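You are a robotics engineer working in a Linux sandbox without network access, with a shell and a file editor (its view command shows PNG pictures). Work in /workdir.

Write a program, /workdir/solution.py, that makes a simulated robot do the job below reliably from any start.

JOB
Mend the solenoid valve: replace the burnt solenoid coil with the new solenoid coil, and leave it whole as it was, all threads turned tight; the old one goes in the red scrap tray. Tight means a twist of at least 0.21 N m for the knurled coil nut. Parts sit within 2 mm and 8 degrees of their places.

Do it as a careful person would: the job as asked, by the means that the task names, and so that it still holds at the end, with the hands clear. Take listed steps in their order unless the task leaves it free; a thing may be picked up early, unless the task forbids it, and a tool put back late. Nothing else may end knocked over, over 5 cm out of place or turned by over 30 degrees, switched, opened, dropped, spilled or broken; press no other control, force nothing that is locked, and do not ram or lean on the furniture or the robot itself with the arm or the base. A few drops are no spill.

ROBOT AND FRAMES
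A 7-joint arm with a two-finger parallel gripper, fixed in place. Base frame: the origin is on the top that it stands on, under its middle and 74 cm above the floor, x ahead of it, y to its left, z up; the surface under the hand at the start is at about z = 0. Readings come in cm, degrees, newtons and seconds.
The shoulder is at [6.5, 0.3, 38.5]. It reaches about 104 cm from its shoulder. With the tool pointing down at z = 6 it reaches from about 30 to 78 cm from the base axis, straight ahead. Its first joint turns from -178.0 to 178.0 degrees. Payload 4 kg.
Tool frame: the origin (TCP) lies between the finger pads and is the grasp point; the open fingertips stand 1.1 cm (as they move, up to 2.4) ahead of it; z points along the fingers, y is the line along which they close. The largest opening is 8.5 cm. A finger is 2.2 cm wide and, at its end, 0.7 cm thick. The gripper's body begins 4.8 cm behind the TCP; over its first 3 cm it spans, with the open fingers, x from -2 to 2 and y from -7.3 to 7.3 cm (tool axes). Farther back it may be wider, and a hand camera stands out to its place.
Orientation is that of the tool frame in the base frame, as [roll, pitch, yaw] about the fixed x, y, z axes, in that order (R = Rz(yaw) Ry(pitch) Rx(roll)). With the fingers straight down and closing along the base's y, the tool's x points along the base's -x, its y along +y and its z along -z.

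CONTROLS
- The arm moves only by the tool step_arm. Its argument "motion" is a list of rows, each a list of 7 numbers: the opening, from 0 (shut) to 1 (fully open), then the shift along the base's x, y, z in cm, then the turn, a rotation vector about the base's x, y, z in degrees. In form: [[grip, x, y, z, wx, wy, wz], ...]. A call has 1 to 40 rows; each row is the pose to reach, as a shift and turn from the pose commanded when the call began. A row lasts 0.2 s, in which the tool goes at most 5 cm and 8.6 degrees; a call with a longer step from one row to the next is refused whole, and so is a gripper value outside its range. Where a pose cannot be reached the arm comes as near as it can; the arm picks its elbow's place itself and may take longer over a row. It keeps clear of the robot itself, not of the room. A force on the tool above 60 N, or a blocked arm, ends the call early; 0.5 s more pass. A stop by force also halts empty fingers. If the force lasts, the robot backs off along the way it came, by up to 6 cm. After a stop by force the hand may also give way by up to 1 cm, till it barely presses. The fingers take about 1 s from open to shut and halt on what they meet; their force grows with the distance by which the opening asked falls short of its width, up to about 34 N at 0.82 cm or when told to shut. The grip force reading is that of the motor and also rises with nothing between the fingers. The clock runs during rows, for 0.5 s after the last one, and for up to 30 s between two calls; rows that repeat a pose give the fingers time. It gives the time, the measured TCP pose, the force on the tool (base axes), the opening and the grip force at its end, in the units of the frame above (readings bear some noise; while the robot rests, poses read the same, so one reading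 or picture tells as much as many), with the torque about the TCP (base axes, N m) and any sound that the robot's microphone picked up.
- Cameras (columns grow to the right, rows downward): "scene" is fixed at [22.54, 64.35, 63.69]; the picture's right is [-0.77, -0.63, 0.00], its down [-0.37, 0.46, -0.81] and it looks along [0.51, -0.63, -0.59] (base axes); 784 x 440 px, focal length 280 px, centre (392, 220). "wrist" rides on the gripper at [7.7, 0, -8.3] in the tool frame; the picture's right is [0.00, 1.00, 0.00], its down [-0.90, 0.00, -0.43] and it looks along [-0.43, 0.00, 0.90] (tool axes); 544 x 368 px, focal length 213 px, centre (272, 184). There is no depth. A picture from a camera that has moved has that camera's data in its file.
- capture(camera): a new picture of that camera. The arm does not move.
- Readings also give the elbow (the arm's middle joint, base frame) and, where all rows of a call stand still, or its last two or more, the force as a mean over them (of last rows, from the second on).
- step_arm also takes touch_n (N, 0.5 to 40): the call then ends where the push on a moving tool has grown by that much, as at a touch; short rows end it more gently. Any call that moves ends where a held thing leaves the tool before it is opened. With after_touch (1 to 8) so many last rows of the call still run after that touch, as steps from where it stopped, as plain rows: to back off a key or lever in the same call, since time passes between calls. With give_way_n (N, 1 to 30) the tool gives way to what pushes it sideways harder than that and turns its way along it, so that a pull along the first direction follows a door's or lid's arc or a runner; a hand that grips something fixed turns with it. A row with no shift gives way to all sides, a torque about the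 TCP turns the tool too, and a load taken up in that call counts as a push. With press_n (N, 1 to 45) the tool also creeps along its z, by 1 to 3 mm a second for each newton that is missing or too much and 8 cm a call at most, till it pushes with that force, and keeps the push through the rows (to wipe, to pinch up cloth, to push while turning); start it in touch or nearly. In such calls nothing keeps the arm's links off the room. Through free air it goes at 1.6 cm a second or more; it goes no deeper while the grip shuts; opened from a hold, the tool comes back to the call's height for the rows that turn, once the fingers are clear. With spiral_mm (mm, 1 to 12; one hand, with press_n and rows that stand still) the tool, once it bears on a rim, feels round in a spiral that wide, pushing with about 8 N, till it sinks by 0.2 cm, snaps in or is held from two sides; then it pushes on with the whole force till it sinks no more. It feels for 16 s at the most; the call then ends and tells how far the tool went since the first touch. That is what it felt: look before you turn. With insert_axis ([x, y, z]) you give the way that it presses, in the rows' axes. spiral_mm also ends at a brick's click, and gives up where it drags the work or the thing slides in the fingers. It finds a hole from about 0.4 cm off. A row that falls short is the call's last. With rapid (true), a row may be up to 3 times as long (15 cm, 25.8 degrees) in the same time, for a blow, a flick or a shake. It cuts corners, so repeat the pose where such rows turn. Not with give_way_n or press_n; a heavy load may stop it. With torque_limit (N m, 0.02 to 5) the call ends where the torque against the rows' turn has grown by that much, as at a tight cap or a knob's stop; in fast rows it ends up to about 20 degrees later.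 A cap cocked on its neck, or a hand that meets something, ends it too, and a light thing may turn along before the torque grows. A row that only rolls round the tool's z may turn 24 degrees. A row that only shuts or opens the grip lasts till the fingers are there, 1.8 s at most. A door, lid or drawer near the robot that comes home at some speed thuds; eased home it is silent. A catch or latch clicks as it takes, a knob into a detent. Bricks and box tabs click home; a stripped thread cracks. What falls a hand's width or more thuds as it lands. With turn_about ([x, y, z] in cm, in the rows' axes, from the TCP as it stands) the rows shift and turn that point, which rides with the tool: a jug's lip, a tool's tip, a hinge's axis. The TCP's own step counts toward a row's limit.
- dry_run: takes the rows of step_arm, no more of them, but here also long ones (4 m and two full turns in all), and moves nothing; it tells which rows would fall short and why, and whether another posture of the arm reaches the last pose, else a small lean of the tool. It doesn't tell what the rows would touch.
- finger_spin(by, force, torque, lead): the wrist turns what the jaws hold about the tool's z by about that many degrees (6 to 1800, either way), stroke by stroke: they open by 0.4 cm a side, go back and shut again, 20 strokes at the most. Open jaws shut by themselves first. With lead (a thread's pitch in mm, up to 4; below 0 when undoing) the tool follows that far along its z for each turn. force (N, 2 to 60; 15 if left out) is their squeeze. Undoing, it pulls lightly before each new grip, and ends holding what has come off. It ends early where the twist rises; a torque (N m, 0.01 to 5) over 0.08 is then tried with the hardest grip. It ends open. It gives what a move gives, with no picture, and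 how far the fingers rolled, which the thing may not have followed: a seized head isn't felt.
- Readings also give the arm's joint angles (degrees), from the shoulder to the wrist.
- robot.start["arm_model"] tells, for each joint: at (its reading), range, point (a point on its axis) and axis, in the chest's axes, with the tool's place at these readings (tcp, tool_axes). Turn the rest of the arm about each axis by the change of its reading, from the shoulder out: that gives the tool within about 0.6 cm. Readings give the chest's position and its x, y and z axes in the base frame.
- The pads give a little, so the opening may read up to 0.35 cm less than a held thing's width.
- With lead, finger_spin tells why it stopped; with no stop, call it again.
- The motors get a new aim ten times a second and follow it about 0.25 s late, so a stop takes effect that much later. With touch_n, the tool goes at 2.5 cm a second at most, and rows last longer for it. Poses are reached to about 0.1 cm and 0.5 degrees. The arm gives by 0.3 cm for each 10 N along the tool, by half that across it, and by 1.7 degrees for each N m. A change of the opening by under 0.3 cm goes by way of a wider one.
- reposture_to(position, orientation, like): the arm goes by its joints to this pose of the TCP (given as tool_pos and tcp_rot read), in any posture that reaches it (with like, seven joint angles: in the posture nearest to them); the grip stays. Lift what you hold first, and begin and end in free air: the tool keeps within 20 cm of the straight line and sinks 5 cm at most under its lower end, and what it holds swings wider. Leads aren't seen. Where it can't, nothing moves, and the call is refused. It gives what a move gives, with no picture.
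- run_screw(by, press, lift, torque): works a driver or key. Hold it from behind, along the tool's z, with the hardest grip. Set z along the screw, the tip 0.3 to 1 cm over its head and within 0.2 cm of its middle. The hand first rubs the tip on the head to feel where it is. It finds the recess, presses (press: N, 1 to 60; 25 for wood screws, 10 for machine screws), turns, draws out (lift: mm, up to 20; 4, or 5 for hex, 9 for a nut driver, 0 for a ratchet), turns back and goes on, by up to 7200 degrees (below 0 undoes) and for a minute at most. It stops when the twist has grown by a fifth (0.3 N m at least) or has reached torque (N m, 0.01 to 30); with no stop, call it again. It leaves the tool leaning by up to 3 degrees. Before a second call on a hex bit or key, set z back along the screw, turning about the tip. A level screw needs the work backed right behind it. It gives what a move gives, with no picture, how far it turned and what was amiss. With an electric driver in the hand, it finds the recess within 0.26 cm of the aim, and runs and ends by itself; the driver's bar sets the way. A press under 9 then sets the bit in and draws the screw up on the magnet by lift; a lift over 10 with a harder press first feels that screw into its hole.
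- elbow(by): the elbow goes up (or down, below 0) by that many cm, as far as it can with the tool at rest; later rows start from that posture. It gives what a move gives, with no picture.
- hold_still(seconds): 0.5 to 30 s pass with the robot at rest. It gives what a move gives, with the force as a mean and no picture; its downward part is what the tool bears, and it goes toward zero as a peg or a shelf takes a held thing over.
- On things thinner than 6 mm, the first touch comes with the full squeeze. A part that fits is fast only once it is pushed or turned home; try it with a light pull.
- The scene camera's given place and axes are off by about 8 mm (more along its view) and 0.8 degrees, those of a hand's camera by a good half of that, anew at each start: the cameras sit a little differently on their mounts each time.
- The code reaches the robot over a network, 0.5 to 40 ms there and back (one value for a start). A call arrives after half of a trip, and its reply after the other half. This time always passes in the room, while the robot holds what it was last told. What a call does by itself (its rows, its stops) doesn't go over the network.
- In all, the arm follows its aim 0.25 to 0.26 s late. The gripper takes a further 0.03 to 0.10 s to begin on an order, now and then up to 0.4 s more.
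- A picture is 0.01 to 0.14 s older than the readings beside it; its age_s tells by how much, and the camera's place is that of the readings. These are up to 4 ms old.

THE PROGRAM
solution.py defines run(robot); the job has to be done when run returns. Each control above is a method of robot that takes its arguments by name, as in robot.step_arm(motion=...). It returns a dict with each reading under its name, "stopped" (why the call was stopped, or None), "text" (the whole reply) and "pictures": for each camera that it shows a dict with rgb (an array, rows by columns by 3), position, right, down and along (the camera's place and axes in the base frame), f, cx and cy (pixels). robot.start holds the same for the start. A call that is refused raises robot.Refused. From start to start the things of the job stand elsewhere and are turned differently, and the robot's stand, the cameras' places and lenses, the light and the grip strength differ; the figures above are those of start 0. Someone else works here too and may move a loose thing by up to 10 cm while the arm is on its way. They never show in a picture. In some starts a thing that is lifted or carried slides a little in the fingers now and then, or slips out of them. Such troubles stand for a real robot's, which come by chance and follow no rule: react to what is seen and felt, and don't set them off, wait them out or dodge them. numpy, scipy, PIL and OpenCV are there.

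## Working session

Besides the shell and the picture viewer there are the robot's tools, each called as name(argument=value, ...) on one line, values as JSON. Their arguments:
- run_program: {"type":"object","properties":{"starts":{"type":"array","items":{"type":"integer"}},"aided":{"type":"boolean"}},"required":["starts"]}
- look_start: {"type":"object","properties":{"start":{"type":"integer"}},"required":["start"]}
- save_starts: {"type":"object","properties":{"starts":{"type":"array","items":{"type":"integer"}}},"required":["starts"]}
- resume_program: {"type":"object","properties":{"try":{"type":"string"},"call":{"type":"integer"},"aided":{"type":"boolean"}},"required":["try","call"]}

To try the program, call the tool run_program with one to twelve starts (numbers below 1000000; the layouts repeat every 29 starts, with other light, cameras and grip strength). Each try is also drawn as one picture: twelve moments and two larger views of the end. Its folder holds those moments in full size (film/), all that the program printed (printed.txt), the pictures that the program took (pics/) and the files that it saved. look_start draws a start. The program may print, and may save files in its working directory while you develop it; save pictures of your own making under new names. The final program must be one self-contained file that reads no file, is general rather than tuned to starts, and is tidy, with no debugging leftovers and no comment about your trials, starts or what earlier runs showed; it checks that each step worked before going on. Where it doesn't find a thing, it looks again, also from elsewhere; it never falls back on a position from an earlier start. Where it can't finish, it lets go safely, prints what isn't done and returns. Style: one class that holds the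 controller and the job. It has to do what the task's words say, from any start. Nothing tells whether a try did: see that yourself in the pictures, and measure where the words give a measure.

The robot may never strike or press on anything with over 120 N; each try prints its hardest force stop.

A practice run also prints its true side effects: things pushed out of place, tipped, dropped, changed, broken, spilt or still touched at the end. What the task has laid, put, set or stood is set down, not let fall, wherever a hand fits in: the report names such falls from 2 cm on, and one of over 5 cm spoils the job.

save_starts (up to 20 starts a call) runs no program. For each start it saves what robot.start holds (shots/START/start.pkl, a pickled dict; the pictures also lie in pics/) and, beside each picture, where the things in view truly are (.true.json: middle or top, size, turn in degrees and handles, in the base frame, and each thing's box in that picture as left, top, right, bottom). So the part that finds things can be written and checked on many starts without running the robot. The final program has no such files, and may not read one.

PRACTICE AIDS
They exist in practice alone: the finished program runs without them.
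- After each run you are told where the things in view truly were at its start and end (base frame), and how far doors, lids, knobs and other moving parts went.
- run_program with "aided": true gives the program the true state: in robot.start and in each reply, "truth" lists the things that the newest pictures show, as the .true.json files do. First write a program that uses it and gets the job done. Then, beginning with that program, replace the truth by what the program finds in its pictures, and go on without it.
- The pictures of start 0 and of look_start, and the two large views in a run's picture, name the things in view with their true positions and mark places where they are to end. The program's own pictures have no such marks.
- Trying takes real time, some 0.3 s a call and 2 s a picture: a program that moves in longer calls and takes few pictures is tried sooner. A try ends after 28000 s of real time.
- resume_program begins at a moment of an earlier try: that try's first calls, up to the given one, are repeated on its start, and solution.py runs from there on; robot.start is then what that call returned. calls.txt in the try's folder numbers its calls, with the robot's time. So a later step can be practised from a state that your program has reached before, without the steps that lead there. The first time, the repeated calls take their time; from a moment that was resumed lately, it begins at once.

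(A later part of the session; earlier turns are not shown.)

```bash
cd /workdir && cat lg.sh && cat dev.py && ls runs | tail -15
```

```text
#!/bin/bash
# lg.sh run pattern n
awk -v p="$2" '$0~p{f=1} f' runs/$1/log.txt | grep -v -e 'twist(' -e 'clasp(coil nut' -e sightings -e ' #[0-9]*$' | sed -e 's/ T[-0-9.]* g/ g/' -e 's/  */ /g' -e 's/\[ /[/g' | head -${3:-40} | cut -c1-${4:-140}


import pickle as _pk, time as _tm, traceback as _tb, functools as _ft
np.set_printoptions(precision=2, suppress=True, linewidth=200)
_L=[]; _S=[]; _D=[0]
def _d(x):
    if isinstance(x,Bag) and hasattr(x,'name'): return x.name
    if isinstance(x,Bag) and hasattr(x,'colour'): return f'q{x.quality:.2f}/c{x.colour:.2f}@{_d(x.pose)}'
    if isinstance(x,Bag): return 'view'
    if isinstance(x,np.ndarray) and x.shape==(4,4): return f'{x[:3,3]}y{bearing(x[:3,0]):.0f}t{tilt(x):.0f}'
    if isinstance(x,(list,tuple)): return '('+','.join(map(_d,x))+')'
    if isinstance(x,float): return f'{x:.2f}'
    return str(x)[:40]
def _wrap(name):
    f=getattr(ValveRepair,name)
    def g(self,*a,**k):
        if name=='move' and not k: return f(self,*a,**k)
        n=len(_L); _L.append(''); _D[0]+=1; t=self.reading['time']; r=''
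        try:
            res=f(self,*a,**k); r=_d(res) if res is not None else ''; return res
        except Exception as e: r='!!'+repr(e)[:90]; raise
        finally:
            _D[0]-=1; p=[x for x in a if isinstance(x,Bag) and hasattr(x,'name')] or ([self.held] if self.held else [])
            x=''
            if name in('find','seen_on_stem','gauge','take') and p and p[0].pose is not None: x=_d(p[0].pose)
            if name=='gauge' and p: x+=' grip '+_d(p[0].grip)+f' gap {self.gap}'
            if name in('move','twist','lower','tighten','clasp','look_at','overlook'): x=f"{_d(self.tool)} F{self.reading['force']} T{self.reading['wrist_torque'][2]} g{self.gap} {self.reading['grip_force']} q{[round(v) for v in self.reading['joint angles']]}"
            _L[n]=f"{t:6.1f} {' '*_D[0]}{name}{_d([v for v in a if name not in ('move','choose')])} -> {r} {x}"
    setattr(ValveRepair,name,g)
for _n in 'find_valve find take_off scrap put_on screw_on inspect take park lower fetch gauge seen_on_stem sightings right_way_round close_look look_at unscrew hover slide_down tighten move twist clasp recover valve_in choose overlook'.split(): _wrap(_n)
import sys as _sys
_best=best_of
def best_of(view,model,*a,**k):
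    m=_best(view,model,*a,**k); fr=_sys._getframe(1); p=fr.f_locals.get('part')
    if p is not None: _Q.append((fr.f_code.co_name,p.name,p.fell,len(_S)-1,round(float(m.quality),2),round(float(m.colour),2)))
    return m
_Q=[]
_look=ValveRepair.look
def _lk(self):
    c=self.robot.capture(camera='wrist'); pic=dict(c['pictures']['wrist'])
    T=[t for t in c.get('truth') or [] if 'tilt' in t]
    _S.append(dict(pic=pic,p=self.tool[:3,3],R=self.tool[:3,:3],gap=self.gap,truth=c.get('truth'),mount=self.mount,t=self.reading['time'],valve=self.valve,poses={p.name:p.pose for p in self.parts+[self.tray]}))
    _L.append(f"{self.reading['time']:6.1f} {' '*_D[0]}#{len(_S)-1}")
    view=make_view(pic,self.mount,self.tool,self.gap); self.bench|=pick(view.bench,project(view,CELLS)); return view
ValveRepair.look=_lk
def run(robot):
    job=ValveRepair(robot); t=_tm.time()
    try: globals().get('_main',ValveRepair.run)(job)
    except Exception: _L.append(_tb.format_exc()); print(_tb.format_exc()[-500:])
    finally:
        open('log.txt','w').write('\n'.join(_L)+'\n'); _pk.dump(_S,open('shots.pkl','wb')); _pk.dump(_Q,open('q.pkl','wb'))
        print('real',round(_tm.time()-t),'troubles',[l.split('!!')[1].split('(',1)[1][5:28] for l in _L if '!!' in l and l[7]!=' '][:8])
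025_start45
025_start46
025_start47
025_start48
025_start49
026_start31
026_start46
026_start48
026_start50
026_start51
026_start52
026_start53
026_start54
026_start56
026_start57
```

```bash
cd /workdir && sed -n 1,400p part2.py
```

```text
# ---------------------------------------------------------------- the job

STEM_TOP = 15.9
PALM_STOP = 11.3          # the lowest TCP over the stem at which the palm stays off its tip
BLOCK_TOP, PLATE_TOP, TRAY_FLOOR = 4.32, 0.44, 0.4
THREAD_PITCH, THREAD_LENGTH = 0.15, 0.9
STROKE = 220              # how far the wrist turns the nut in one grip
PITCHES = (-30, -15, 0, 15, 30, 38, 45, 52, 60)   # of the hand just above the bench
LOOK_HEIGHT = 22
KNURL_ALLOWANCE = 0.22    # the quality that the stripes of a lying nut take from its match
EVEN_CONTRAST = 1.65      # between that of a part's plain end and that of its ringed end
CLUTTER_TOP = 27          # how high unknown things on the bench are taken to be

# How far a fit may go in x, y, z and about x, y, z.
ON_LEVEL, ON_STEM, ANYHOW = (1, 1, 0, 0, 0, 15), (0.1, 0.1, 0.5, 1, 1, 15), (0.3, 0.3, 0.3, 4, 4, 8)

TOPSY = place(axes=turn([180, 0, 0]))

MAP_X, MAP_Y = np.arange(-30.0, 111), np.arange(-110.0, 111)
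CELLS = np.dstack([*np.meshgrid(MAP_X, MAP_Y), np.zeros((len(MAP_Y), len(MAP_X)))])


def lying(pose):
    return 25 < tilt(pose) < 155


def righting(grip):
    """The pitch of the hand at which a part that is gripped like this stands upright."""
    return np.degrees(np.arctan2(grip[0, 2], -grip[2, 2]))


def lowest_corner(tool, gap):
    return tool[2, 3] + 2.35 * tool[2, 2] - 1.1 * abs(tool[2, 0]) - (gap / 2 + 0.7) * abs(tool[2, 1])


def circle(radius, z):
    return np.c_[disc(radius), np.full(24, z)]


def within(pose, points, *half_sides):
    """Which points lie, in plan, inside a rectangle about this pose."""
    return (np.abs(carry(np.linalg.inv(pose), points))[..., :2] < half_sides).all(-1)


def loose_part(name, model, tones, radius, half, seat, depth):
    """half is half its height, seat the height of its middle on the valve, depth the TCP's height over its middle."""
    return Bag(name=name, model=model, tones=tones, radius=radius, half=half, seat=seat, depth=depth,
               lug=half > 2, tumbles=half > 0.8, pose=None, grip=None, fell=False)


class ValveRepair:
    """Strips the valve's stem, scraps the burnt coil and builds the stack again with the new one.

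    A step that may work at another go raises InterruptedError; RuntimeError ends the job.
    """

    def __init__(self, robot):
        self.robot, self.reading = robot, robot.start
        self.opening, self.held = 1.0, None
        self.mount, self.valve = np.eye(4), None
        self.bench = np.zeros(CELLS.shape[:2], bool)
        self.nut = loose_part('coil nut', NUT, [BRASS, SHINY_BRASS], 1.5, 0.85, 15.85, 1.8)
        self.upper = loose_part('sound coil', COIL, [BLACK], 2.1, 2.14, 12.85, 1.65)
        self.spacer = loose_part('spacer', SPACER, [STEEL], 2.1, 0.46, 10.25, 1.95)
        self.burnt = loose_part('burnt coil', BURNT_COIL, [BROWN], 2.1, 2.14, 7.65, 3.7)
        self.new = loose_part('new coil', COIL, [BLACK], 2.1, 2.14, 7.65, 2.95)
        self.tray = loose_part('scrap tray', TRAY, [RED], 6.5, 0, 0, 0)
        self.parts = [self.nut, self.upper, self.spacer, self.burnt, self.new]

    def run(self):
        steps = [('find the valve', self.find_valve), ('find the tray', self.find, self.tray),
                 ('find the new coil', self.find, self.new), ('take off the nut', self.take_off, self.nut),
                 ('take off the sound coil', self.take_off, self.upper),
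                 ('take off the spacer', self.take_off, self.spacer), ('scrap the burnt coil', self.scrap),
                 ('fit the new coil', self.put_on, self.new), ('fit the spacer', self.put_on, self.spacer),
                 ('fit the sound coil', self.put_on, self.upper), ('screw the nut tight', self.screw_on),
                 ('check the tray', self.scrap), ('check the valve', self.inspect)]
        try:
            while steps:
                self.persist(*steps[0][1:])
                steps.pop(0)
        except (RuntimeError, self.robot.Refused) as trouble:
            print(f'Stopped: {trouble}. Not done: {"; ".join(step[0] for step in steps)}.')
        self.withdraw()

    def persist(self, step, *arguments):
        for _ in range(10):
            try:
                return step(*arguments)
            except InterruptedError as trouble:
                last = trouble
                self.recover()
        raise RuntimeError(last)

    def recover(self):
        """Empties the hand without letting anything fall, and takes it up out of the way."""
        for _ in range(5):
            with contextlib.suppress(InterruptedError):
                if self.held:
                    self.lift()
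                    self.park()
                self.jaws(max(self.opening, 0.6))
                return self.lift()
        raise RuntimeError('the hand could not be freed')

    def withdraw(self):
        try:
            self.recover()
            self.move(raised(self.tool, max(0, 28 - self.tool[2, 3])))
        except (InterruptedError, RuntimeError, self.robot.Refused) as trouble:
            print(f'The hand could not be taken clear: {trouble}.')

    # ------------------------------------------------------------ moving

    @property
    def tool(self):
        axes = Rotation.from_euler('xyz', self.reading['tcp_rot'], degrees=True).as_matrix()
        return place(self.reading['tool_pos'], axes)

    @property
    def gap(self):
        return self.reading['finger_gap']

    @property
    def stem(self):
        return self.valve[:3, 3]

    def step(self, rows, **guard):
        """Runs rows of shift and turn; tells whether the guard ended them, and notices a lost part."""
        motion = [[float(number) for number in (self.opening, *row)] for row in rows]
        self.reading = self.robot.step_arm(motion=motion, **guard)
        stopped, part = self.reading['stopped'] or '', self.held
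        if part:
            part.pose = self.tool @ part.grip
            if self.gap < 2 * part.radius - 1:
                self.held, part.fell = None, True
                self.reading = self.robot.hold_still(seconds=1.5)
                raise InterruptedError(f'the {part.name} slipped out of the fingers')
        if stopped and 'asked' not in stopped:
            raise InterruptedError(stopped)
        return bool(stopped)

    def jaws(self, opening):
        self.opening = opening
        self.step(np.zeros((2, 6)))

    def path(self, goal, pace=4.0):
        """Poses on the straight way to goal; the wrist turns the way that stays within its range."""
        start = self.tool
        (first, first_lean), (last, last_lean) = swing_and_lean(start), swing_and_lean(goal)
        here, there = (bearing(carry(pose, WRIST) - SHOULDER) for pose in (start, goal))
        wound = wrap(first - here)
        wound += 360 * np.round((self.reading['joint angles'][6] - wound) / 360)
        swing, shift = wrap(last - there) - wound + wrap(there - here), goal[:3, 3] - start[:3, 3]
        count = int(1 + max(np.linalg.norm(shift) / pace, (abs(swing) + np.linalg.norm(last_lean - first_lean)) / 8))
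        return [place(start[:3, 3] + share * shift, turn(first_lean + share * (last_lean - first_lean))
                      @ posed(0, first + share * swing)[:3, :3]) for share in np.arange(1, count + 1) / count]

    def move(self, goal, pace=None, **guard):
        """Goes straight to goal at pace cm a row; tells whether the guard stopped it short."""
        for _ in range(6):
            start, poses = self.tool, self.path(goal, pace or (2.0 if self.held else 4.0))
            rows = [np.r_[pose[:3, 3] - start[:3, 3],
                          Rotation.from_matrix(pose[:3, :3] @ start[:3, :3].T).as_rotvec(degrees=True)]
                    for pose in poses[:38]]
            if self.step(rows + rows[-1:] * 2, **guard):
                return True
            if len(poses) <= 38:
                break
        return False

    def settle(self, goal, tolerance=0.05):
        for _ in range(3):
            self.move(goal)
            if np.linalg.norm(self.tool[:3, 3] - goal[:3, 3]) < tolerance:
                return
        if np.linalg.norm(self.tool[:3, 3] - goal[:3, 3]) > 0.5:
            raise InterruptedError('the arm fell short of a pose')

    def lift(self):
        """Straight up till the hand and what it holds are off the bench, and off the stem if near it."""
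        lowest = self.held.pose[2, 3] - self.held.half if self.held else self.tool[2, 3] - 2.4
        near = self.valve is not None and apart(self.tool[:3, 3], self.stem) < 6
        rise = (STEM_TOP + 1.5 if near else 5) - lowest
        if rise > 0:
            self.move(raised(self.tool, rise), pace=1.2)

    def overlook(self, outward):
        """Takes the hand high over the bench in this direction, with the arm in its plain posture."""
        goal = posed(56 * heading(outward) + 42 * UP, outward)
        with contextlib.suppress(InterruptedError):
            self.move(raised(self.tool, 42 - self.tool[2, 3]))
        if self.tool[2, 3] < CLUTTER_TOP + 7:
            self.move(goal)
        try:
            self.reading = self.robot.reposture_to(position=goal[:3, 3].tolist(), orientation=[180, 0, outward],
                                                   like=[outward, 20, 0, 80, 0, 80, 0])
        except self.robot.Refused:
            self.move(goal)

    def travel(self, goal):
        """Up, across and down to goal, as high as the things on the way ask for. A contorted arm is unwound first."""
        joints = self.reading['joint angles']
        if not self.held and (abs(joints[2]) > 85 or abs(joints[4]) > 100 or joints[5] < 0):
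            self.overlook(bearing(self.tool[:3, 3]))
        start, obstacles = self.tool, self.obstacles(self.held, sheer=True)
        way = [start] + self.path(goal, 2.5)
        for height in np.arange(max(start[2, 3], goal[2, 3]), 46, 1.5):
            if self.room([raised(pose, height - pose[2, 3]) for pose in way], self.gap, obstacles, self.held) > 1.2:
                break
        if height > start[2, 3] + 0.3:
            self.move(raised(start, height - start[2, 3]), pace=1.2 if self.held else None)
        if height > goal[2, 3] + 0.3:
            self.move(raised(goal, height - goal[2, 3]))
        self.move(goal)

    def twist(self, angle, **guard):
        """Rolls the hand about the stem (anticlockwise from above undoes); with shut fingers it follows the thread."""
        rise = THREAD_PITCH * angle / 360 if self.opening == 0 else 0
        shares = np.r_[np.linspace(0, 1, int(abs(angle) / 14) + 2)[1:], 1]
        return self.step(np.outer(shares, [0, 0, rise, 0, 0, angle]), **guard)

    # ------------------------------------------------------------ what is where

    def on_stem(self, part):
        return part.pose is not None and apart(part.pose[:3, 3], self.stem) < 0.6 and tilt(part.pose) < 15

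    def seated(self, part):
        return self.on_stem(part) and part.pose[2, 3] < part.seat + 0.1

    def support(self, points):
        """The height of what a part at these points would rest on."""
        return np.select([within(self.valve, points, 3.7, 5.4), within(self.valve, points, 5, 8), self.in_tray(points)],
                         [BLOCK_TOP, PLATE_TOP, TRAY_FLOOR])

    def in_tray(self, points):
        return self.tray.pose is not None and within(self.tray.pose, points, 5.4, 6.4)

    def others(self, part):
        """The valve and all parts but this one, as one model."""
        return join(moved(BODY, self.valve), *[moved(other.model, other.pose) for other in self.parts
                                               if other is not part and other.pose is not None])

    def note_footprint(self, thing, pose):
        """Counts the ground under a known thing as bench, so that only unknown things remain as clutter."""
        outline = carry(pose, thing.edge)[:, :2] - CELLS[0, 0, :2]
        ground = cv2.fillConvexPoly(np.zeros(self.bench.shape, np.uint8), cv2.convexHull(outline.astype(np.int32)), 1)
        self.bench |= cv2.dilate(ground, np.ones((7, 7))) > 0

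    def open_bench(self):
        """For each cell its distance from the clutter (above 0) or into it (below 0)."""
        bench = cv2.morphologyEx(self.bench.astype(np.uint8), cv2.MORPH_CLOSE, np.ones((3, 3)))
        return cv2.distanceTransform(bench, cv2.DIST_L2, 5) - cv2.distanceTransform(1 - bench, cv2.DIST_L2, 5)

    def obstacles(self, part, sheer=False):
        """Points on everything but this part; clutter is taken to rise steeply from its foot, or even sheer."""
        depth = self.open_bench()
        near = apart(CELLS, self.stem) < 70
        clutter = near & (depth < 0)
        points = [CELLS[clutter] + np.minimum(-2.2 * depth[clutter], CLUTTER_TOP)[:, None] * UP, self.others(part).spot]
        if sheer:
            walls = near & (depth > -13) & (cv2.dilate((depth < -3).astype(np.uint8), np.ones((5, 5))) > 0)
            points += [CELLS[walls] + z * UP for z in range(CLUTTER_TOP, 0, -3)]
        if self.tray.pose is not None:
            points.append(carry(self.tray.pose, TRAY.edge))
        return cKDTree(np.vstack(points))

    @staticmethod
    def room(poses, gap, obstacles, held=None):
        """The least clearance of the hand, and of what it holds, at these poses."""
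        balls = hand_balls(gap)
        if held:
            balls = np.vstack([balls, [*held.grip[:3, 3], max(held.half, 1.5)]])
        centres = np.array([carry(pose, balls[:, :3]) for pose in poses])
        above_bench = np.where(balls[:, 3] > 2.2, centres[..., 2], np.inf)
        return (np.minimum(obstacles.query(centres, distance_upper_bound=12)[0], above_bench) - balls[:, 3]).min()

    # ------------------------------------------------------------ looking

    def look(self):
        view = make_view(self.robot.capture(camera='wrist')['pictures']['wrist'], self.mount, self.tool, self.gap)
        self.bench |= pick(view.bench, project(view, CELLS))
        return view

    def look_at(self, point, height, azimuth=None):
        """A picture from straight above the point, or from as near to that as the arm reaches."""
        obstacles, now = self.obstacles(self.held, sheer=True), swing_and_lean(self.tool)[0] if azimuth is None else azimuth
        options = []
        for swing, pitch, short in itertools.product(range(-180, 180, 30), (0, 15, 30), range(0, 31, 6)):
            pose = posed(0, now + swing, pitch)
            pose[:3, 3] = point * FLAT + height * UP - 5.5 * heading(now + swing) - short * unit(point * FLAT)
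            if in_reach(pose):
                tight = max(0, 2 - self.room([pose], self.gap, obstacles, self.held))
                ahead, _, below = carry(np.linalg.inv(pose), point * FLAT)
                out_of_sight = max(0, ahead - 0.28 * below - 2, 4 - ahead - 0.1 * below)
                options.append((abs(swing) / 60 + pitch / 5 + short / 2 + 3 * tight + 2 * out_of_sight, tight, pose))
        if not options:
            return self.look()
        _, tight, pose = min(options, key=lambda option: option[0])
        self.travel(raised(pose, max(0, 33 - height) if tight > 1 else 0))
        return self.look()

    def face_valve(self, height=LOOK_HEIGHT):
        """The tool pose over the stem from which the camera sees the lugs."""
        outward = bearing(self.stem)
        return posed(self.stem + height * UP, outward + np.clip(wrap(bearing(self.valve[:3, 0]) - outward), -140, 140))

    def valve_in(self, view, *expected):
        """The best match for the valve under a patch that might be its nut, or where it is expected."""
        points = [*expected, *blobs(view, self.nut.tones, self.nut.seat + 0.5, self.nut.radius, 8)]
        matches = [best_of(view, VALVE, spun(place(point * FLAT), 15), ON_LEVEL, reach=4) for point in points]
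        return max((match for match in matches if match.quality > 0.3), key=lambda match: match.quality, default=None)

    def find_valve(self):
        """Sweeps the bench for the valve, then measures it and the camera's mounting from several sides."""
        start = bearing(self.tool[:3, 3])
        for swing in (0, -40, -80, 40, 80, 120, -120):
            self.overlook(float(np.clip(start + swing, -150, 150)))
            match = self.valve_in(self.look())
            if match:
                point = match.pose[:3, 3]
                self.move(posed(point + 36 * UP - 5.5 * unit(point), bearing(point)))
                views = [self.look()]
                match = self.valve_in(views[0], point)
            if match and match.quality > 0.5:
                break
        else:
            raise RuntimeError('the valve is not to be seen')
        self.valve = match.pose
        self.note_footprint(BODY, self.valve)
        front = self.face_valve(36)
        far_side = bearing(self.stem) - np.copysign(110, wrap(swing_and_lean(front)[0] - bearing(self.stem)))
        for pose in (posed(self.stem + 36 * UP, far_side), posed(self.stem + 21 * UP, far_side),
                     posed(self.stem + 21 * UP, bearing(self.stem)), self.face_valve(21), front):
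            self.move(pose)
            views.append(self.look())
        self.mount, self.valve = calibrate(views, self.valve)
        if likeness(views[-2], VALVE, self.valve).quality < 0.6:
            raise InterruptedError('the valve could not be measured')
        for part in (self.nut, self.upper, self.spacer, self.burnt):
            part.pose = raised(self.valve, part.seat)

    def stances(self, view, part, point, step):
        """The part tried at about this point in each way that it may rest, step degrees apart; likeliest first."""
        foot = point * FLAT + self.support(point) * (part is not self.tray) * UP
        poses = [place(foot + part.half * UP)]
        tumbled = part.fell and part.tumbles
        if tumbled:
            poses.append(poses[0] @ TOPSY)
        if part.lug or part is self.tray:
            poses = [pose for end in poses for pose in spun(end, step // 2 if part is self.tray else step)]
        for roll in ((-110, -55, 0, 55, 110, 180) if part.lug else (0,)) if tumbled else ():
            height = LUG_REACH if roll == 180 else part.radius
            poses += spun(place(foot + height * UP, turn([0, -90, 0]) @ turn(roll * UP)), step)
        matches = [centred(view, part.model, pose, 0.8 * part.radius) for pose in poses]
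        enough = max(match.colour for match in matches) - 0.25
        return sorted((match for match in matches if match.colour > enough), key=lambda match: -match.evidence)

    def sightings(self, view, part, around=None):
        """Places in this picture where the part may be, off the stem and with bench round about; likeliest first."""
        others, depth, points = self.others(part), self.open_bench(), [] if around is None else [around]
        for level in (0, BLOCK_TOP) if part.fell else (0,):
            points += blobs(view, part.tones, level + max(part.half, 1), part.radius * (1.15 if part.lug else 1), 20,
                            lambda cells: abs(self.support(cells) - level) < 1)
            if part.fell and part is self.spacer:
                points += list(carry(self.valve, np.c_[grid(8, 2), np.full(81, level)]))

        def plausible(point):
            about = pick(depth, (point - CELLS[0, 0])[:2] + disc(1.3 * part.radius + 3))
            return (24 < apart(point) < 98 and (around is None or apart(point, around) < 2 + part.radius)
                    and (about > 0).mean() > 0.55 and (part is self.tray or unblocked(view, point[None], others)))
        matches = sorted((self.stances(view, part, point, 60)[0] for point in filter(plausible, points)),
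                         key=lambda match: -match.quality)
        return [match.pose[:3, 3] for match in matches if match.quality > 0.35 and match.colour > 0.1]

    def close_look(self, part, spot):
        """The best match near this spot, seen from right above it."""
        view, others = self.look_at(spot, LOOK_HEIGHT + 10 * (part is self.tray)), self.others(part)
        spots = self.sightings(view, part, spot)
        if not spots:
            return Bag(quality=0)
        poses = [match.pose for match in self.stances(view, part, spots[0], 15)[:10]]
        match = best_of(view, part.model, poses, ON_LEVEL, others, tries=10)
        if part.fell:
            tipped = best_of(view, part.model, [match.pose], ANYHOW, others)
            match = tipped if tipped.quality > match.quality + 0.08 else match
        if lying(match.pose) and part is self.nut:
            match.quality += KNURL_ALLOWANCE
        if lying(match.pose) and match.quality > 0.55:
            match.pose = self.right_way_round(part, match.pose)
        elif part is self.nut and part.fell:
            face = project(view, match.pose[:3, 3] + np.vstack([circle(radius, part.half) for radius in (0.6, 0.75, 0.9)]))
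            bored = np.linalg.norm(pick(view.slope, face), axis=1).mean() > 0.07 * pick(view.image, face, 0).mean()
            match.pose = place(match.pose[:3, 3], turn([180 * bored, 0, 0]))
        return match

    def right_way_round(self, part, pose):
        """Looks at each end of a lying part: a bright ring round a dark hole is a coil's top, or the nut's bottom."""
```

```bash
cd /workdir && sed -n 401,780p part2.py
```

```text
        def contrast(way):
            view = self.look_at(carry(way, 17 * UP), LOOK_HEIGHT, bearing(way[:3, 2]))
            ring, hole = (project(view, carry(way, circle(radius, part.half))) + grid(2, 1)[:, None] for radius in (1.1, 0.3))
            if not pick(view.free, ring).all():
                return EVEN_CONTRAST
            return (pick(view.image, ring, 1).mean(1) / (pick(view.image, hole, 1).mean(1) + 1)).max()
        marked = max(pose, pose @ TOPSY, key=contrast)
        return marked if part.lug else marked @ TOPSY

    def seen_on_stem(self, part):
        """Looks at the stem, from a second side if need be; if the part is on it, notes how it sits."""
        others, front = self.others(part), self.face_valve()
        aside = np.copysign(45, wrap(bearing(self.stem) - bearing(front[:3, 0])))
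        for pose in (front, nudge(front, np.r_[0, 0, 1.5, 0, 0, aside])):
            self.travel(pose)
            view, heights = self.look(), np.arange(part.seat, STEM_TOP + part.half + 0.5, 0.8)
            match = best_of(view, part.model, [raised(self.valve, z) for z in heights], ON_STEM, others)
            if part.lug:
                match = best_of(view, part.model, spun(match.pose, 15), ON_STEM, others)
            if match.quality > 0.5 and match.colour > 0.3:
                seated = match.pose[2, 3] < part.seat + (0.9 if part is self.spacer else 0.3)
                part.pose = place(self.stem + (part.seat if seated else match.pose[2, 3]) * UP,
                                  turn(bearing(match.pose[:3, 0]) * UP))
                part.fell = False
                return True
        return False

    def search(self, part):
        """Spots where the part may be: where it last was, then what shows from higher up and from all round."""
        last, tried = self.stem if part.pose is None else part.pose[:3, 3], []
        route = [(last, 36, None)]
        route += [(last + reach * heading(angle), 34, angle) for reach in (14, 32) for angle in range(0, 360, 60)]
        if part.pose is not None and last[2] < 5:
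            yield last
        for point, height, azimuth in route:
            for spot in self.sightings(self.look_at(point, height, azimuth), part)[:3]:
                if all(apart(spot, earlier) > 1.5 for earlier in tried):
                    tried.append(spot)
                    yield spot

    def find(self, part):
        """Notes where the part is now. Failing a clear match it may have been knocked over, and a fair one will do."""
        if part.pose is not None and apart(part.pose[:3, 3], self.stem) < 8 and self.seen_on_stem(part):
            return
        best = Bag(quality=0)
        for spot in self.search(part):
            best = max(best, self.close_look(part, spot), key=lambda match: match.quality)
            if best.quality > 0.72:
                break
        if best.quality < 0.72 and not part.fell:
            part.fell = True
            return self.find(part)
        if best.quality < 0.55:
            raise RuntimeError(f'the {part.name} is not to be found')
        part.pose = best.pose
        self.note_footprint(part.model, part.pose)
        if tilt(part.pose) < 8 and self.obstacles(part).query(part.pose[:3, 3])[0] > part.radius + 1.5:
            part.fell = False

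    def gauge(self):
        """Measures how the held part sits in the fingers, where it may have sagged or swung."""
        part, view = self.held, self.look()
        pads = self.tool @ place(1.6 * UP)
        guesses = [raised(pads @ place(axes=turn([0, lean, 0])) @ np.linalg.inv(pads) @ part.pose, -sag)
                   for sag in (0, 0.4, 0.8) for lean in (range(-60, 61, 10) if part.fell else (0, -7, 7))]
        match = best_of(view, part.model, guesses, ANYHOW, reach=6)
        if match.quality < 0.4:
            return False
        part.pose, part.grip = match.pose, np.linalg.inv(self.tool) @ match.pose
        return True

    # ------------------------------------------------------------ taking up and setting down

    def pinch(self, part, axes, depth):
        """The tool pose with these axes whose fingers come to depth along the part's axis, but no farther than its lug lets them."""
        fingers, axis = axes[:, 2], part.pose[:3, 2]
        end = axis if fingers @ axis < 0.05 else -axis
        aslant = fingers - (fingers @ end) * end
        if part.lug and abs(axes[:, 1] @ part.pose[:3, 0]) > 0.6:
            depth = max(depth, 1.35)
        tip = part.pose[:3, 3] + (depth + 1.1 * np.linalg.norm(aslant)) * end + aslant
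        pose = place(tip - 2.2 * fingers, axes)
        return raised(pose, max(0, self.support(tip) + 0.1 - lowest_corner(pose, 2 * part.radius)))

    def grasps(self, part):
        """Ways to take a part off the bench, as (cost, tool pose); for a fallen one the cheapest lets it be stood up."""
        lug = bearing(part.pose[:3, 0] if part.lug else self.valve[:3, 0])
        if tilt(part.pose) < 25:
            for swing, pitch in itertools.product(range(-180, 180, 10), (0, 12, 20, 28, 36)):
                pose = self.pinch(part, posed(0, lug + swing, pitch)[:3, :3], part.depth - 2.2)
                awkward = not in_reach(posed(self.stem + 15 * UP, bearing(self.valve[:3, 0]) + swing))
                yield abs(swing) / 120 + part.lug * ((35 < abs(swing) < 145) + 3 * awkward) + 3 * (pitch > 0) + pitch / 10, pose
            return
        axis = part.pose[:3, 2]
        ways = ([(bearing(axis) + swing, roll) for swing in (0, 180) for roll in (0, -12, 12, -24, 24)] if lying(part.pose)
                else [(lug + swing, 0) for swing in range(0, 360, 15)])
        for (azimuth, roll), pitch in itertools.product(ways, PITCHES):
            pose = self.pinch(part, turn(roll * axis) @ posed(0, azimuth, pitch)[:3, :3], -1)
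            upright = righting(np.linalg.inv(pose) @ part.pose)
            cost = min(extra + np.abs(wrap(upright + quarter - np.array(PITCHES))).min() / 10
                       for quarter, extra in ((0, 0), (90, 3), (-90, 3)))
            yield cost * (part is not self.burnt) + abs(pitch) / 40 + abs(roll) / 10 + part.lug * abs(pose[:3, 1] @ part.pose[:3, 0]), pose

    def choose(self, options, gap, obstacles):
        """Of these (cost, tool pose) the best pose that the arm reaches with room around the hand."""
        best, least = None, np.inf
        for cost, pose in sorted(options, key=lambda option: option[0]):
            if cost < least and in_reach(pose) and in_reach(raised(pose, 15)):
                room = self.room([raised(pose, rise) for rise in (0, 2, 5, 9)], gap, obstacles)
                cost += 2 * max(0, 1.5 - room) + 20 * max(0, -room)
                if cost < least:
                    best, least = pose, cost
        if best is None:
            raise RuntimeError('a place that the hand has to go to is out of reach')
        return best

    def take(self, part):
        """Grips the part, which has just been found, and lifts it."""
        if self.on_stem(part) and part is self.nut:
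            return self.unscrew()
        if self.on_stem(part):
            swing = wrap(bearing(part.pose[:3, 0]) - bearing(self.stem)) if part.lug else 0
            pose = self.face_valve(max(part.pose[2, 3] + part.depth, PALM_STOP))
            if part.lug:
                pose = posed(pose[:3, 3], bearing(self.stem) + (swing if abs(swing) < 150 else wrap(swing + 180)))
            self.opening = (2 * part.radius + 1.8) / 8.5
            self.travel(raised(pose, 20 - pose[2, 3]))
            self.move(raised(pose, 1.5))
        else:
            self.opening = (2 * part.radius + 2.2) / 8.5
            pose = self.choose(self.grasps(part), 8.5 * self.opening, self.obstacles(part))
            self.travel(raised(pose, 4 + part.half))
            match = best_of(self.look(), part.model, [part.pose], ON_LEVEL, self.others(part), reach=4)
            if match.quality < (0.3 if part.fell else 0.45):
                raise InterruptedError(f'the {part.name} is no longer where it was')
            pose[:3, 3] += match.pose[:3, 3] - part.pose[:3, 3]
            part.pose = match.pose
        if self.move(pose, pace=0.5, touch_n=8):
            self.move(raised(self.tool, 4))
            raise InterruptedError(f'the fingers met something on their way to the {part.name}')
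        self.settle(pose, 0.08)
        self.clasp(part)
        self.lift()

    def clasp(self, part):
        wide = self.opening
        self.jaws(0)
        if not 2 * part.radius - 0.6 < self.gap < 2 * part.radius + 1.3:
            self.jaws(wide)
            raise InterruptedError(f'the fingers missed the {part.name}')
        self.held, part.grip = part, np.linalg.inv(self.tool) @ part.pose
        part.grip[1, 3] *= self.gap > 2 * part.radius + 0.4

    def let_go(self):
        self.held = None
        self.jaws(min(1.0, (self.gap + 1.7) / 8.5))

    def lower(self, pose):
        """Sets the held part down by touch, with the tool at about this pose."""
        self.travel(raised(pose, 4.5))
        if not self.move(raised(pose, -1.5), pace=0.3, touch_n=3) or self.tool[2, 3] > pose[2, 3] + 1.2:
            self.bench &= apart(CELLS, self.held.pose[:3, 3]) > 5
            raise InterruptedError(f'the {self.held.name} found no footing')
        self.let_go()
        self.move(raised(self.tool, 6))

    def resting(self, point, azimuth, pitch):
        """The tool pose at which the held part rests on this point."""
        part, pose = self.held, posed(0, azimuth, pitch)
        lie = pose @ part.grip
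        bottom = min(carry(lie, part.model.edge)[:, 2].min(), lowest_corner(pose, self.gap))
        return place(point - lie[:3, 3] * FLAT - bottom * UP) @ pose

    def footings(self, outward):
        """Ways to set the held part down, as (cost, azimuth, pitch).

        Within 30 degrees of upright it rights itself. Else it is laid down with its top outward, ready for a better grip.
        """
        part = self.held
        if tilt(part.grip) > 170:
            front = bearing(self.valve[:3, 0]) + part.lug * bearing(part.grip[:3, 0])
            return [(abs(swing) / 60, front + swing, 0) for swing in (0, -30, 30, -60, 60, 180)]
        ways, exact = [], np.clip(righting(part.grip), PITCHES[0], PITCHES[-1])
        for swing, pitch in itertools.product(range(-135, 136, 15), (*PITCHES, exact)):
            lie = posed(0, outward + swing, pitch) @ part.grip
            cost = abs(pitch) / 40 + abs(swing) / 120
            if tilt(lie) < 30:
                ways.append((cost + tilt(lie) / 9, outward + swing, pitch))
            elif abs(tilt(lie) - 90) < 25:
                askew = abs(wrap(bearing(lie[:3, 2]) - outward))
                ways.append((cost + 5 + abs(tilt(lie) - 90) / 5 + askew / 60, outward + swing, pitch))
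        return ways or [(abs(swing) / 60, outward + swing, 0) for swing in (0, -60, 60)]

    def park(self):
        """Sets the held part down on free bench near the valve, as nearly upright as the grip allows."""
        part = self.held
        self.gauge()
        tipped, obstacles, depth = tilt(part.grip) <= 170, self.obstacles(part), self.open_bench()
        cells = CELLS[::3, ::3][depth[::3, ::3] > 7]
        cells = cells[(apart(cells) > 45) & (apart(cells) < (62 if tipped else 68))]
        space = np.minimum(obstacles.query(cells + UP)[0], 10 if tipped else 7.5)
        cost = apart(cells, part.pose[:3, 3]) / (6 if tipped else 10) - space - np.minimum(pick(depth, cells - CELLS[0, 0]), 16) / 8
        options = [(cost[index] + extra, self.resting(cells[index], azimuth, pitch))
                   for index in np.argsort(cost)[:30] for extra, azimuth, pitch in self.footings(bearing(cells[index]))]
        part.fell = part.fell or tipped
        self.lower(self.choose(options, self.gap + 2.1, obstacles))

    def fetch(self, part):
        """Ends with the part held straight in the fingers over the stem, standing it up and gripping anew as needed."""
        for _ in range(8):
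            self.find(part)
            self.take(part)
            straight = not part.fell and self.gauge() and part.grip[2, 2] < -np.cos(np.radians(8))
            if straight and in_reach(self.mounting(part, 20)):
                return
            self.park()
        raise RuntimeError(f'the {part.name} could not be gripped straight')

    # ------------------------------------------------------------ taking the valve apart

    def nut_grip(self, side):
        """The tool pose round the nut at the start of a stroke: side is -1 for undoing, 1 for doing up."""
        return posed(self.stem + (self.nut.pose[2, 3] + self.nut.depth) * UP, bearing(self.stem) + side * STROKE / 2)

    def unscrew(self):
        """Turns the nut back, stroke by stroke, till a light pull lifts it; ends holding it."""
        nut = self.nut
        self.opening = 0.5
        self.travel(raised(self.nut_grip(-1), 3.5))
        for _ in range(16):
            self.settle(self.nut_grip(-1), 0.08)
            self.clasp(nut)
            self.held = None
            self.twist(STROKE)
            nut.pose = raised(nut.pose, THREAD_PITCH * STROKE / 360)
            if nut.pose[2, 3] > nut.seat + 0.75 * THREAD_LENGTH:
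                height = self.tool[2, 3]
                self.step(np.outer([0.2, 0.4, 0.6, 0.6, 0.6, 0.6], [0, 0, 1, 0, 0, 0]))
                if self.tool[2, 3] > height + 0.35 and self.gap > 2:
                    self.held = nut
                    return self.lift()
                self.step([[0, 0, -0.6, 0, 0, 0]] * 2)
            self.jaws(0.47)
            self.twist(-STROKE)
            if nut.pose[2, 3] > nut.seat + 1.3 * THREAD_LENGTH:
                break
        raise InterruptedError('the nut does not come off')

    def take_off(self, part):
        """Takes the part off the stem and parks it; one that fell off on the way is looked for and left."""
        self.find(part)
        if self.on_stem(part):
            self.take(part)
            self.park()

    def scrap(self):
        """Sets the burnt coil down in the tray, and sees that it is there."""
        part = self.burnt
        for _ in range(5):
            self.find(self.tray)
            self.find(part)
            if self.in_tray(part.pose[:3, 3]):
                return
            self.take(part)
            self.gauge()
            self.find(self.tray)
            middle = self.tray.pose[:3, 3] + TRAY_FLOOR * UP
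            options = [(abs(swing) / 120 + pitch / 10 + near / 2,
                        self.resting(middle - near * unit(middle * FLAT), bearing(middle) + swing, pitch))
                       for swing in range(-150, 151, 30) for pitch in (0, 6, 12, 18, 24, 30) for near in (0, 1.5)]
            self.lower(self.choose(options, self.gap + 2.1, self.obstacles(part)))
        raise RuntimeError('the burnt coil is not in the tray')

    # ------------------------------------------------------------ putting it together

    def mounting(self, part, height):
        """The tool pose that holds the part on the stem's line with its middle at this height."""
        if part.lug:
            return raised(self.valve, height) @ np.linalg.inv(part.grip)
        pose = self.nut_grip(1) if part is self.nut else self.face_valve()
        return place(self.stem + height * UP - (pose @ part.grip)[:3, 3]) @ pose

    def hover(self, part):
        """Brings the held part into line just over the stem's tip."""
        height = STEM_TOP + 1.2 + part.half
        self.travel(self.mounting(part, height))
        if not self.gauge():
            raise InterruptedError(f'the {part.name} sits askew in the fingers')
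        self.settle(self.mounting(part, height))

    def slide_down(self, part):
        """Lowers the held part along the stem, feeling for the way where it catches, and lets go at its seat."""
        for aside in [0 * UP] + [0.12 * heading(angle) for angle in (0, 180, 90, 270)] + [0 * UP]:
            self.hover(part)
            goal = place(aside) @ self.mounting(part, part.seat - 0.5)
            goal[2, 3] = max(goal[2, 3], PALM_STOP)
            self.settle(raised(goal, self.tool[2, 3] - goal[2, 3]))
            self.move(goal, pace=0.4, touch_n=6)
            if self.tool[2, 3] < goal[2, 3] + 1.2:
                return self.let_go()
            self.lift()
        raise InterruptedError(f'the {part.name} does not go down the stem')

    def misturned(self, part):
        return wrap(bearing(part.pose[:3, 0]) - bearing(self.valve[:3, 0])) if part.lug else 0

    def put_on(self, part):
        """Puts the part on the stem and sees that it is down, a coil with its lug towards the ports."""
        for _ in range(5):
            if self.seated(part) and abs(self.misturned(part)) < 3.5:
                return
            self.fetch(part)
            self.slide_down(part)
            self.lift()
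            if not self.seen_on_stem(part):
                part.fell = True
                self.find(part)
        raise RuntimeError(f'the {part.name} does not sit right')

    def start_thread(self):
        nut = self.nut
        self.fetch(nut)
        self.hover(nut)
        if not self.move(self.mounting(nut, nut.seat), pace=0.2, touch_n=4) or nut.pose[2, 3] > nut.seat + THREAD_LENGTH + 0.5:
            raise InterruptedError('the nut does not sit on the thread')
        self.held = None

    def screw_on(self):
        """Runs the nut down, stroke by stroke, and tightens it once it is seen to be home."""
        nut, jams = self.nut, 0
        self.start_thread()
        nut.pose = raised(self.valve, nut.seat)
        for _ in range(22):
            stiff = self.twist(-STROKE, torque_limit=0.17)
            self.jaws(0.47)
            if stiff:
                self.lift()
                if not self.seen_on_stem(nut):
                    nut.fell = True
                    raise InterruptedError('the nut came off the stem')
                self.settle(self.nut_grip(1), 0.08)
                if self.seated(nut) and self.tighten():
                    return self.lift()
                jams += nut.pose[2, 3] > nut.seat + THREAD_LENGTH / 2
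                if jams > 2:
                    raise InterruptedError('the nut jams on its thread')
            self.settle(self.nut_grip(1), 0.08)
            self.clasp(nut)
            self.held = None
        raise InterruptedError('the nut does not come tight')

    def tighten(self):
        for torque in (0.42, 0.32):
            self.reading = self.robot.finger_spin(by=90, force=30, lead=10 * THREAD_PITCH, torque=torque)
            self.opening = 0.47
            if 'twist' in (self.reading['stopped'] or ''):
                return True
        return False

    def inspect(self):
        """A last look at the whole valve and at the way that each coil faces."""
        self.travel(self.face_valve())
        view = self.look()
        for part in (self.upper, self.new):
            part.pose = best_of(view, part.model, spun(raised(self.valve, part.seat), 15), ON_STEM, self.others(part)).pose
            if abs(self.misturned(part)) > 8:
                raise RuntimeError(f'the {part.name} has turned on the stem')
        if likeness(view, self.others(self.burnt), np.eye(4)).quality < 0.6:
            raise RuntimeError('the valve does not look whole')


def run(robot):
    ValveRepair(robot).run()
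```

```bash
cd /workdir && ./lg.sh 026_start54 'put_on\\(sound' 90 170; ls runs/026_start54 runs/026_start54/film
```

```text
 416.6 put_on(sound coil) -> !!InterruptedError('stopped in row 4: the force on the tool passed its limit at 82 N (the re 
 416.6 fetch(sound coil) -> !!InterruptedError('stopped in row 4: the force on the tool passed its limit at 82 N (the re 
 416.6 find(sound coil) -> [-0.7 28.71 2.1 ]y-126t90
 416.6 close_look(sound coil,[-0.7 28.7 2.1]) -> q0.99/c0.95@[-0.7 28.71 2.1 ]y-126t90 
 416.6 look_at([-0.7 28.7 2.1],22) -> view [-6.41 28.79 21.93]y-0t180 F[0.7, 0.4, -0.2] g5.83 0.0 q[78, 25, -45, 125, 28, 40, -143]
 416.6 move() -> False [33.95 48.12 30.75]y-0t180 F[0.0, -0.2, 1.2] g5.83 0.1 q[40, 44, -40, 70, 27, 76, -79]
 423.1 right_way_round(sound coil,[-0.7 28.71 2.1 ]y-126t90) -> [-0.7 28.71 2.1 ]y-126t90 
 423.1 look_at([13.12 18.81 2.1 ],22,-35.60) -> view [8.46 21.96 22.17]y-36t180 F[-0.8, -0.3, 0.2] g5.83 0.0 q[47, 12, -41, 140, 15, 32, -136]
 426.8 look_at([-14.53 38.61 2.1 ],22,144.40) -> view [-9.88 35.4 22.08]y145t180 F[-0.4, 0.2, 0.1] g5.83 0.1 q[69, 51, -76, 112, 56, 66, -24]
 432.4 take(sound coil) -> [-0.66 28.65 6.97]y-126t90
 432.4 choose() -> [-3.47 30.69 3.14]y144t150 
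 435.9 move() -> False [-3.5 30.8 3.19]y145t150 F[0.6, 0.5, -0.3] g6.45 0.0 q[88, 75, -51, 102, 62, 75, -28]
 442.9 clasp(sound coil) -> [-3.56 30.75 3.06]y145t150 F[-1.1, -0.2, 0.1] g4.08 44.3 q[88, 76, -52, 102, 63, 76, -28]
 444.4 move() -> False [-3.45 30.64 7.94]y145t150 F[0.5, 0.3, -2.9] g4.08 43.5 q[86, 70, -55, 104, 58, 78, -26]
 446.3 park() -> !!InterruptedError('stopped in row 4: the force on the tool passed its limit at 82 N (the re 
 446.3 gauge() -> True [-0.63 28.6 6.98]y-125t90 grip [-2.54 -0.02 2.56]y-81t120 gap 4.08
 446.3 choose() -> [-5.06 57.87 5.66]y171t120 
 446.3 lower([-5.06 57.87 5.66]y171t120) -> !!InterruptedError('stopped in row 4: the force on the tool passed its limit at 82 N (the re [-4.78 58.43 23.11]y170t127 F[1.0
 446.3 move() -> False [-3.53 30.76 23.76]y145t150 F[-0.9, -0.6, -3.0] g4.08 44.1 q[81, 54, -66, 100, 44, 92, -19]
 455.6 recover() -> !!RuntimeError('the hand could not be freed') 
 455.6 park() -> !!InterruptedError('stopped in row 5: the force on the tool passed its limit at 93 N (the re 
 455.6 gauge() -> True [-5.13 58.53 19.37]y-119t7 grip [-2.77 -0.01 2.53]y-81t120 gap 4.08
 455.6 choose() -> [-5.21 57.88 5.84]y171t120 
 455.6 lower([-5.21 57.88 5.84]y171t120) -> !!InterruptedError('stopped in row 5: the force on the tool passed its limit at 93 N (the re [-4.75 58.13 22.21]y170t130 F[6.3
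 455.6 move() -> False [-4.88 58.28 24.49]y170t126 F[0.1, 0.3, -1.4] g4.08 43.9 q[44, 92, -99, 82, 54, 61, 52]
 460.0 park() -> !!InterruptedError('stopped in row 4: the force on the tool passed its limit at 84 N (the re 
 460.0 gauge() -> True [-4.96 58.17 18.45]y-119t10 grip [-2.75 -0.02 2.57]y-81t120 gap 4.08
 460.0 choose() -> [-5.17 57.89 5.84]y171t120 
 460.0 lower([-5.17 57.89 5.84]y171t120) -> !!InterruptedError('stopped in row 4: the force on the tool passed its limit at 84 N (the re [-4.44 58.29 22.17]y170t128 F[4.1
 460.0 move() -> False [-5.07 58.19 24.43]y170t127 F[-0.9, 0.0, -2.2] g4.08 43.6 q[44, 92, -98, 83, 54, 60, 52]
 464.4 park() -> !!InterruptedError('stopped in row 4: the force on the tool passed its limit at 86 N (the re 
 464.4 gauge() -> True [-4.75 58.37 18.41]y-118t8 grip [-2.76 -0.02 2.57]y-81t120 gap 4.08
 464.4 choose() -> [-5.17 57.88 5.85]y171t120 
 464.4 lower([-5.17 57.88 5.85]y171t120) -> !!InterruptedError('stopped in row 4: the force on the tool passed its limit at 86 N (the re [-4.65 58.26 22.15]y170t128 F[1.9
 464.4 move() -> False [-4.86 58.28 23.7 ]y171t126 F[-1.0, 0.0, -2.4] g4.08 43.7 q[43, 93, -98, 82, 54, 60, 53]
 468.6 park() -> !!InterruptedError('stopped in row 5: the force on the tool passed its limit at 88 N (the re 
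 468.6 gauge() -> True [-4.98 58.35 18.29]y-120t8 grip [-2.83 -0.03 2.65]y-81t120 gap 4.08
 468.6 choose() -> [-5.13 57.89 5.95]y171t120 
 468.6 lower([-5.13 57.89 5.95]y171t120) -> !!InterruptedError('stopped in row 5: the force on the tool passed its limit at 88 N (the re [-4.79 58.15 22.23]y170t127 F[0.5
 468.6 move() -> False [-4.97 58.26 23.63]y171t127 F[-0.4, -0.4, -3.4] g4.08 43.8 q[43, 92, -98, 83, 54, 59, 52]
 473.0 park() -> !!InterruptedError('stopped in row 5: the force on the tool passed its limit at 94 N (the re 
 473.0 gauge() -> True [-5.14 58.24 18.45]y-119t7 grip [-2.79 -0.02 2.57]y-81t120 gap 4.08
 473.0 choose() -> [-5.19 57.89 5.88]y171t120 
 473.0 lower([-5.19 57.89 5.88]y171t120) -> !!InterruptedError('stopped in row 5: the force on the tool passed its limit at 94 N (the re [-4.79 58.2 22.18]y170t128 F[0.5,
 473.0 move() -> False [-4.88 58.11 23.71]y171t126 F[-0.1, 0.0, -3.4] g4.08 43.6 q[43, 92, -98, 83, 54, 59, 53]
 477.3 recover() -> !!RuntimeError('the hand could not be freed') 
 477.3 park() -> !!InterruptedError('stopped in row 5: the force on the tool passed its limit at 92 N (the re 
 477.3 gauge() -> True [-5.13 58.31 18.41]y-119t8 grip [-2.77 -0.01 2.59]y-81t120 gap 4.08
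 477.3 choose() -> [-5.16 57.88 5.86]y171t120 
 477.3 lower([-5.16 57.88 5.86]y171t120) -> !!InterruptedError('stopped in row 5: the force on the tool passed its limit at 92 N (the re [-4.95 58.23 21.76]y171t131 F[2.6
 477.3 move() -> False [-4.98 58.19 23.74]y171t126 F[-0.7, -0.1, -3.1] g4.08 44.1 q[43, 92, -98, 83, 54, 59, 53]
 481.6 park() -> !!InterruptedError('stopped in row 4: the force on the tool passed its limit at 75 N (the re 
 481.6 gauge() -> True [-5.21 58.25 17.98]y-118t10 grip [-2.7 -0.09 2.65]y-81t120 gap 4.08
 481.6 choose() -> [-5.07 57.94 5.84]y171t120 
 481.6 lower([-5.07 57.94 5.84]y171t120) -> !!InterruptedError('stopped in row 4: the force on the tool passed its limit at 75 N (the re [-5.11 58.2 25.08]y170t124 F[-0.7
 481.6 move() -> False [-5. 58.16 25.12]y170t127 F[-0.4, -0.6, -3.2] g4.08 44.0 q[43, 90, -97, 82, 52, 60, 52]
 486.0 park() -> !!InterruptedError('stopped in row 4: the force on the tool passed its limit at 79 N (the re 
 486.0 gauge() -> True [-5.68 58.34 21.31]y-117t4 grip [-2.81 -0.01 2.57]y-82t120 gap 4.08
 486.0 choose() -> [-5.21 57.88 5.9 ]y171t120 
 486.0 lower([-5.21 57.88 5.9 ]y171t120) -> !!InterruptedError('stopped in row 4: the force on the tool passed its limit at 79 N (the re [-5.13 57.94 24.93]y171t124 F[-0.
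 488.9 park() -> !!InterruptedError('stopped in row 4: the force on the tool passed its limit at 74 N (the re 
 488.9 gauge() -> True [-5.66 58.06 21.17]y-117t4 grip [-2.8 -0.02 2.57]y-82t120 gap 4.08
 488.9 choose() -> [-5.19 57.89 5.88]y171t120 
 488.9 lower([-5.19 57.89 5.88]y171t120) -> !!InterruptedError('stopped in row 4: the force on the tool passed its limit at 74 N (the re [-5.18 58.13 24.87]y171t124 F[0.5
 491.7 park() -> !!InterruptedError('stopped in row 4: the force on the tool passed its limit at 81 N (the re 
 491.7 gauge() -> True [-5.68 58.25 21.08]y-118t4 grip [-2.84 -0.02 2.56]y-81t120 gap 4.08
 491.7 choose() -> [-5.22 57.89 5.91]y171t120 
 491.7 lower([-5.22 57.89 5.91]y171t120) -> !!InterruptedError('stopped in row 4: the force on the tool passed its limit at 81 N (the re [-5.04 58.06 24.7 ]y171t124 F[0.5
runs/026_start54:
calls.txt
film
film.png
log.txt
pics
printed.txt
q.pkl
shots.pkl
solution.py

runs/026_start54/film:
00_0s.png
01_30s.png
02_54s.png
03_77s.png
04_103s.png
05_131s.png
06_168s.png
07_212s.png
08_270s.png
09_335s.png
10_414s.png
11_495s.png
```

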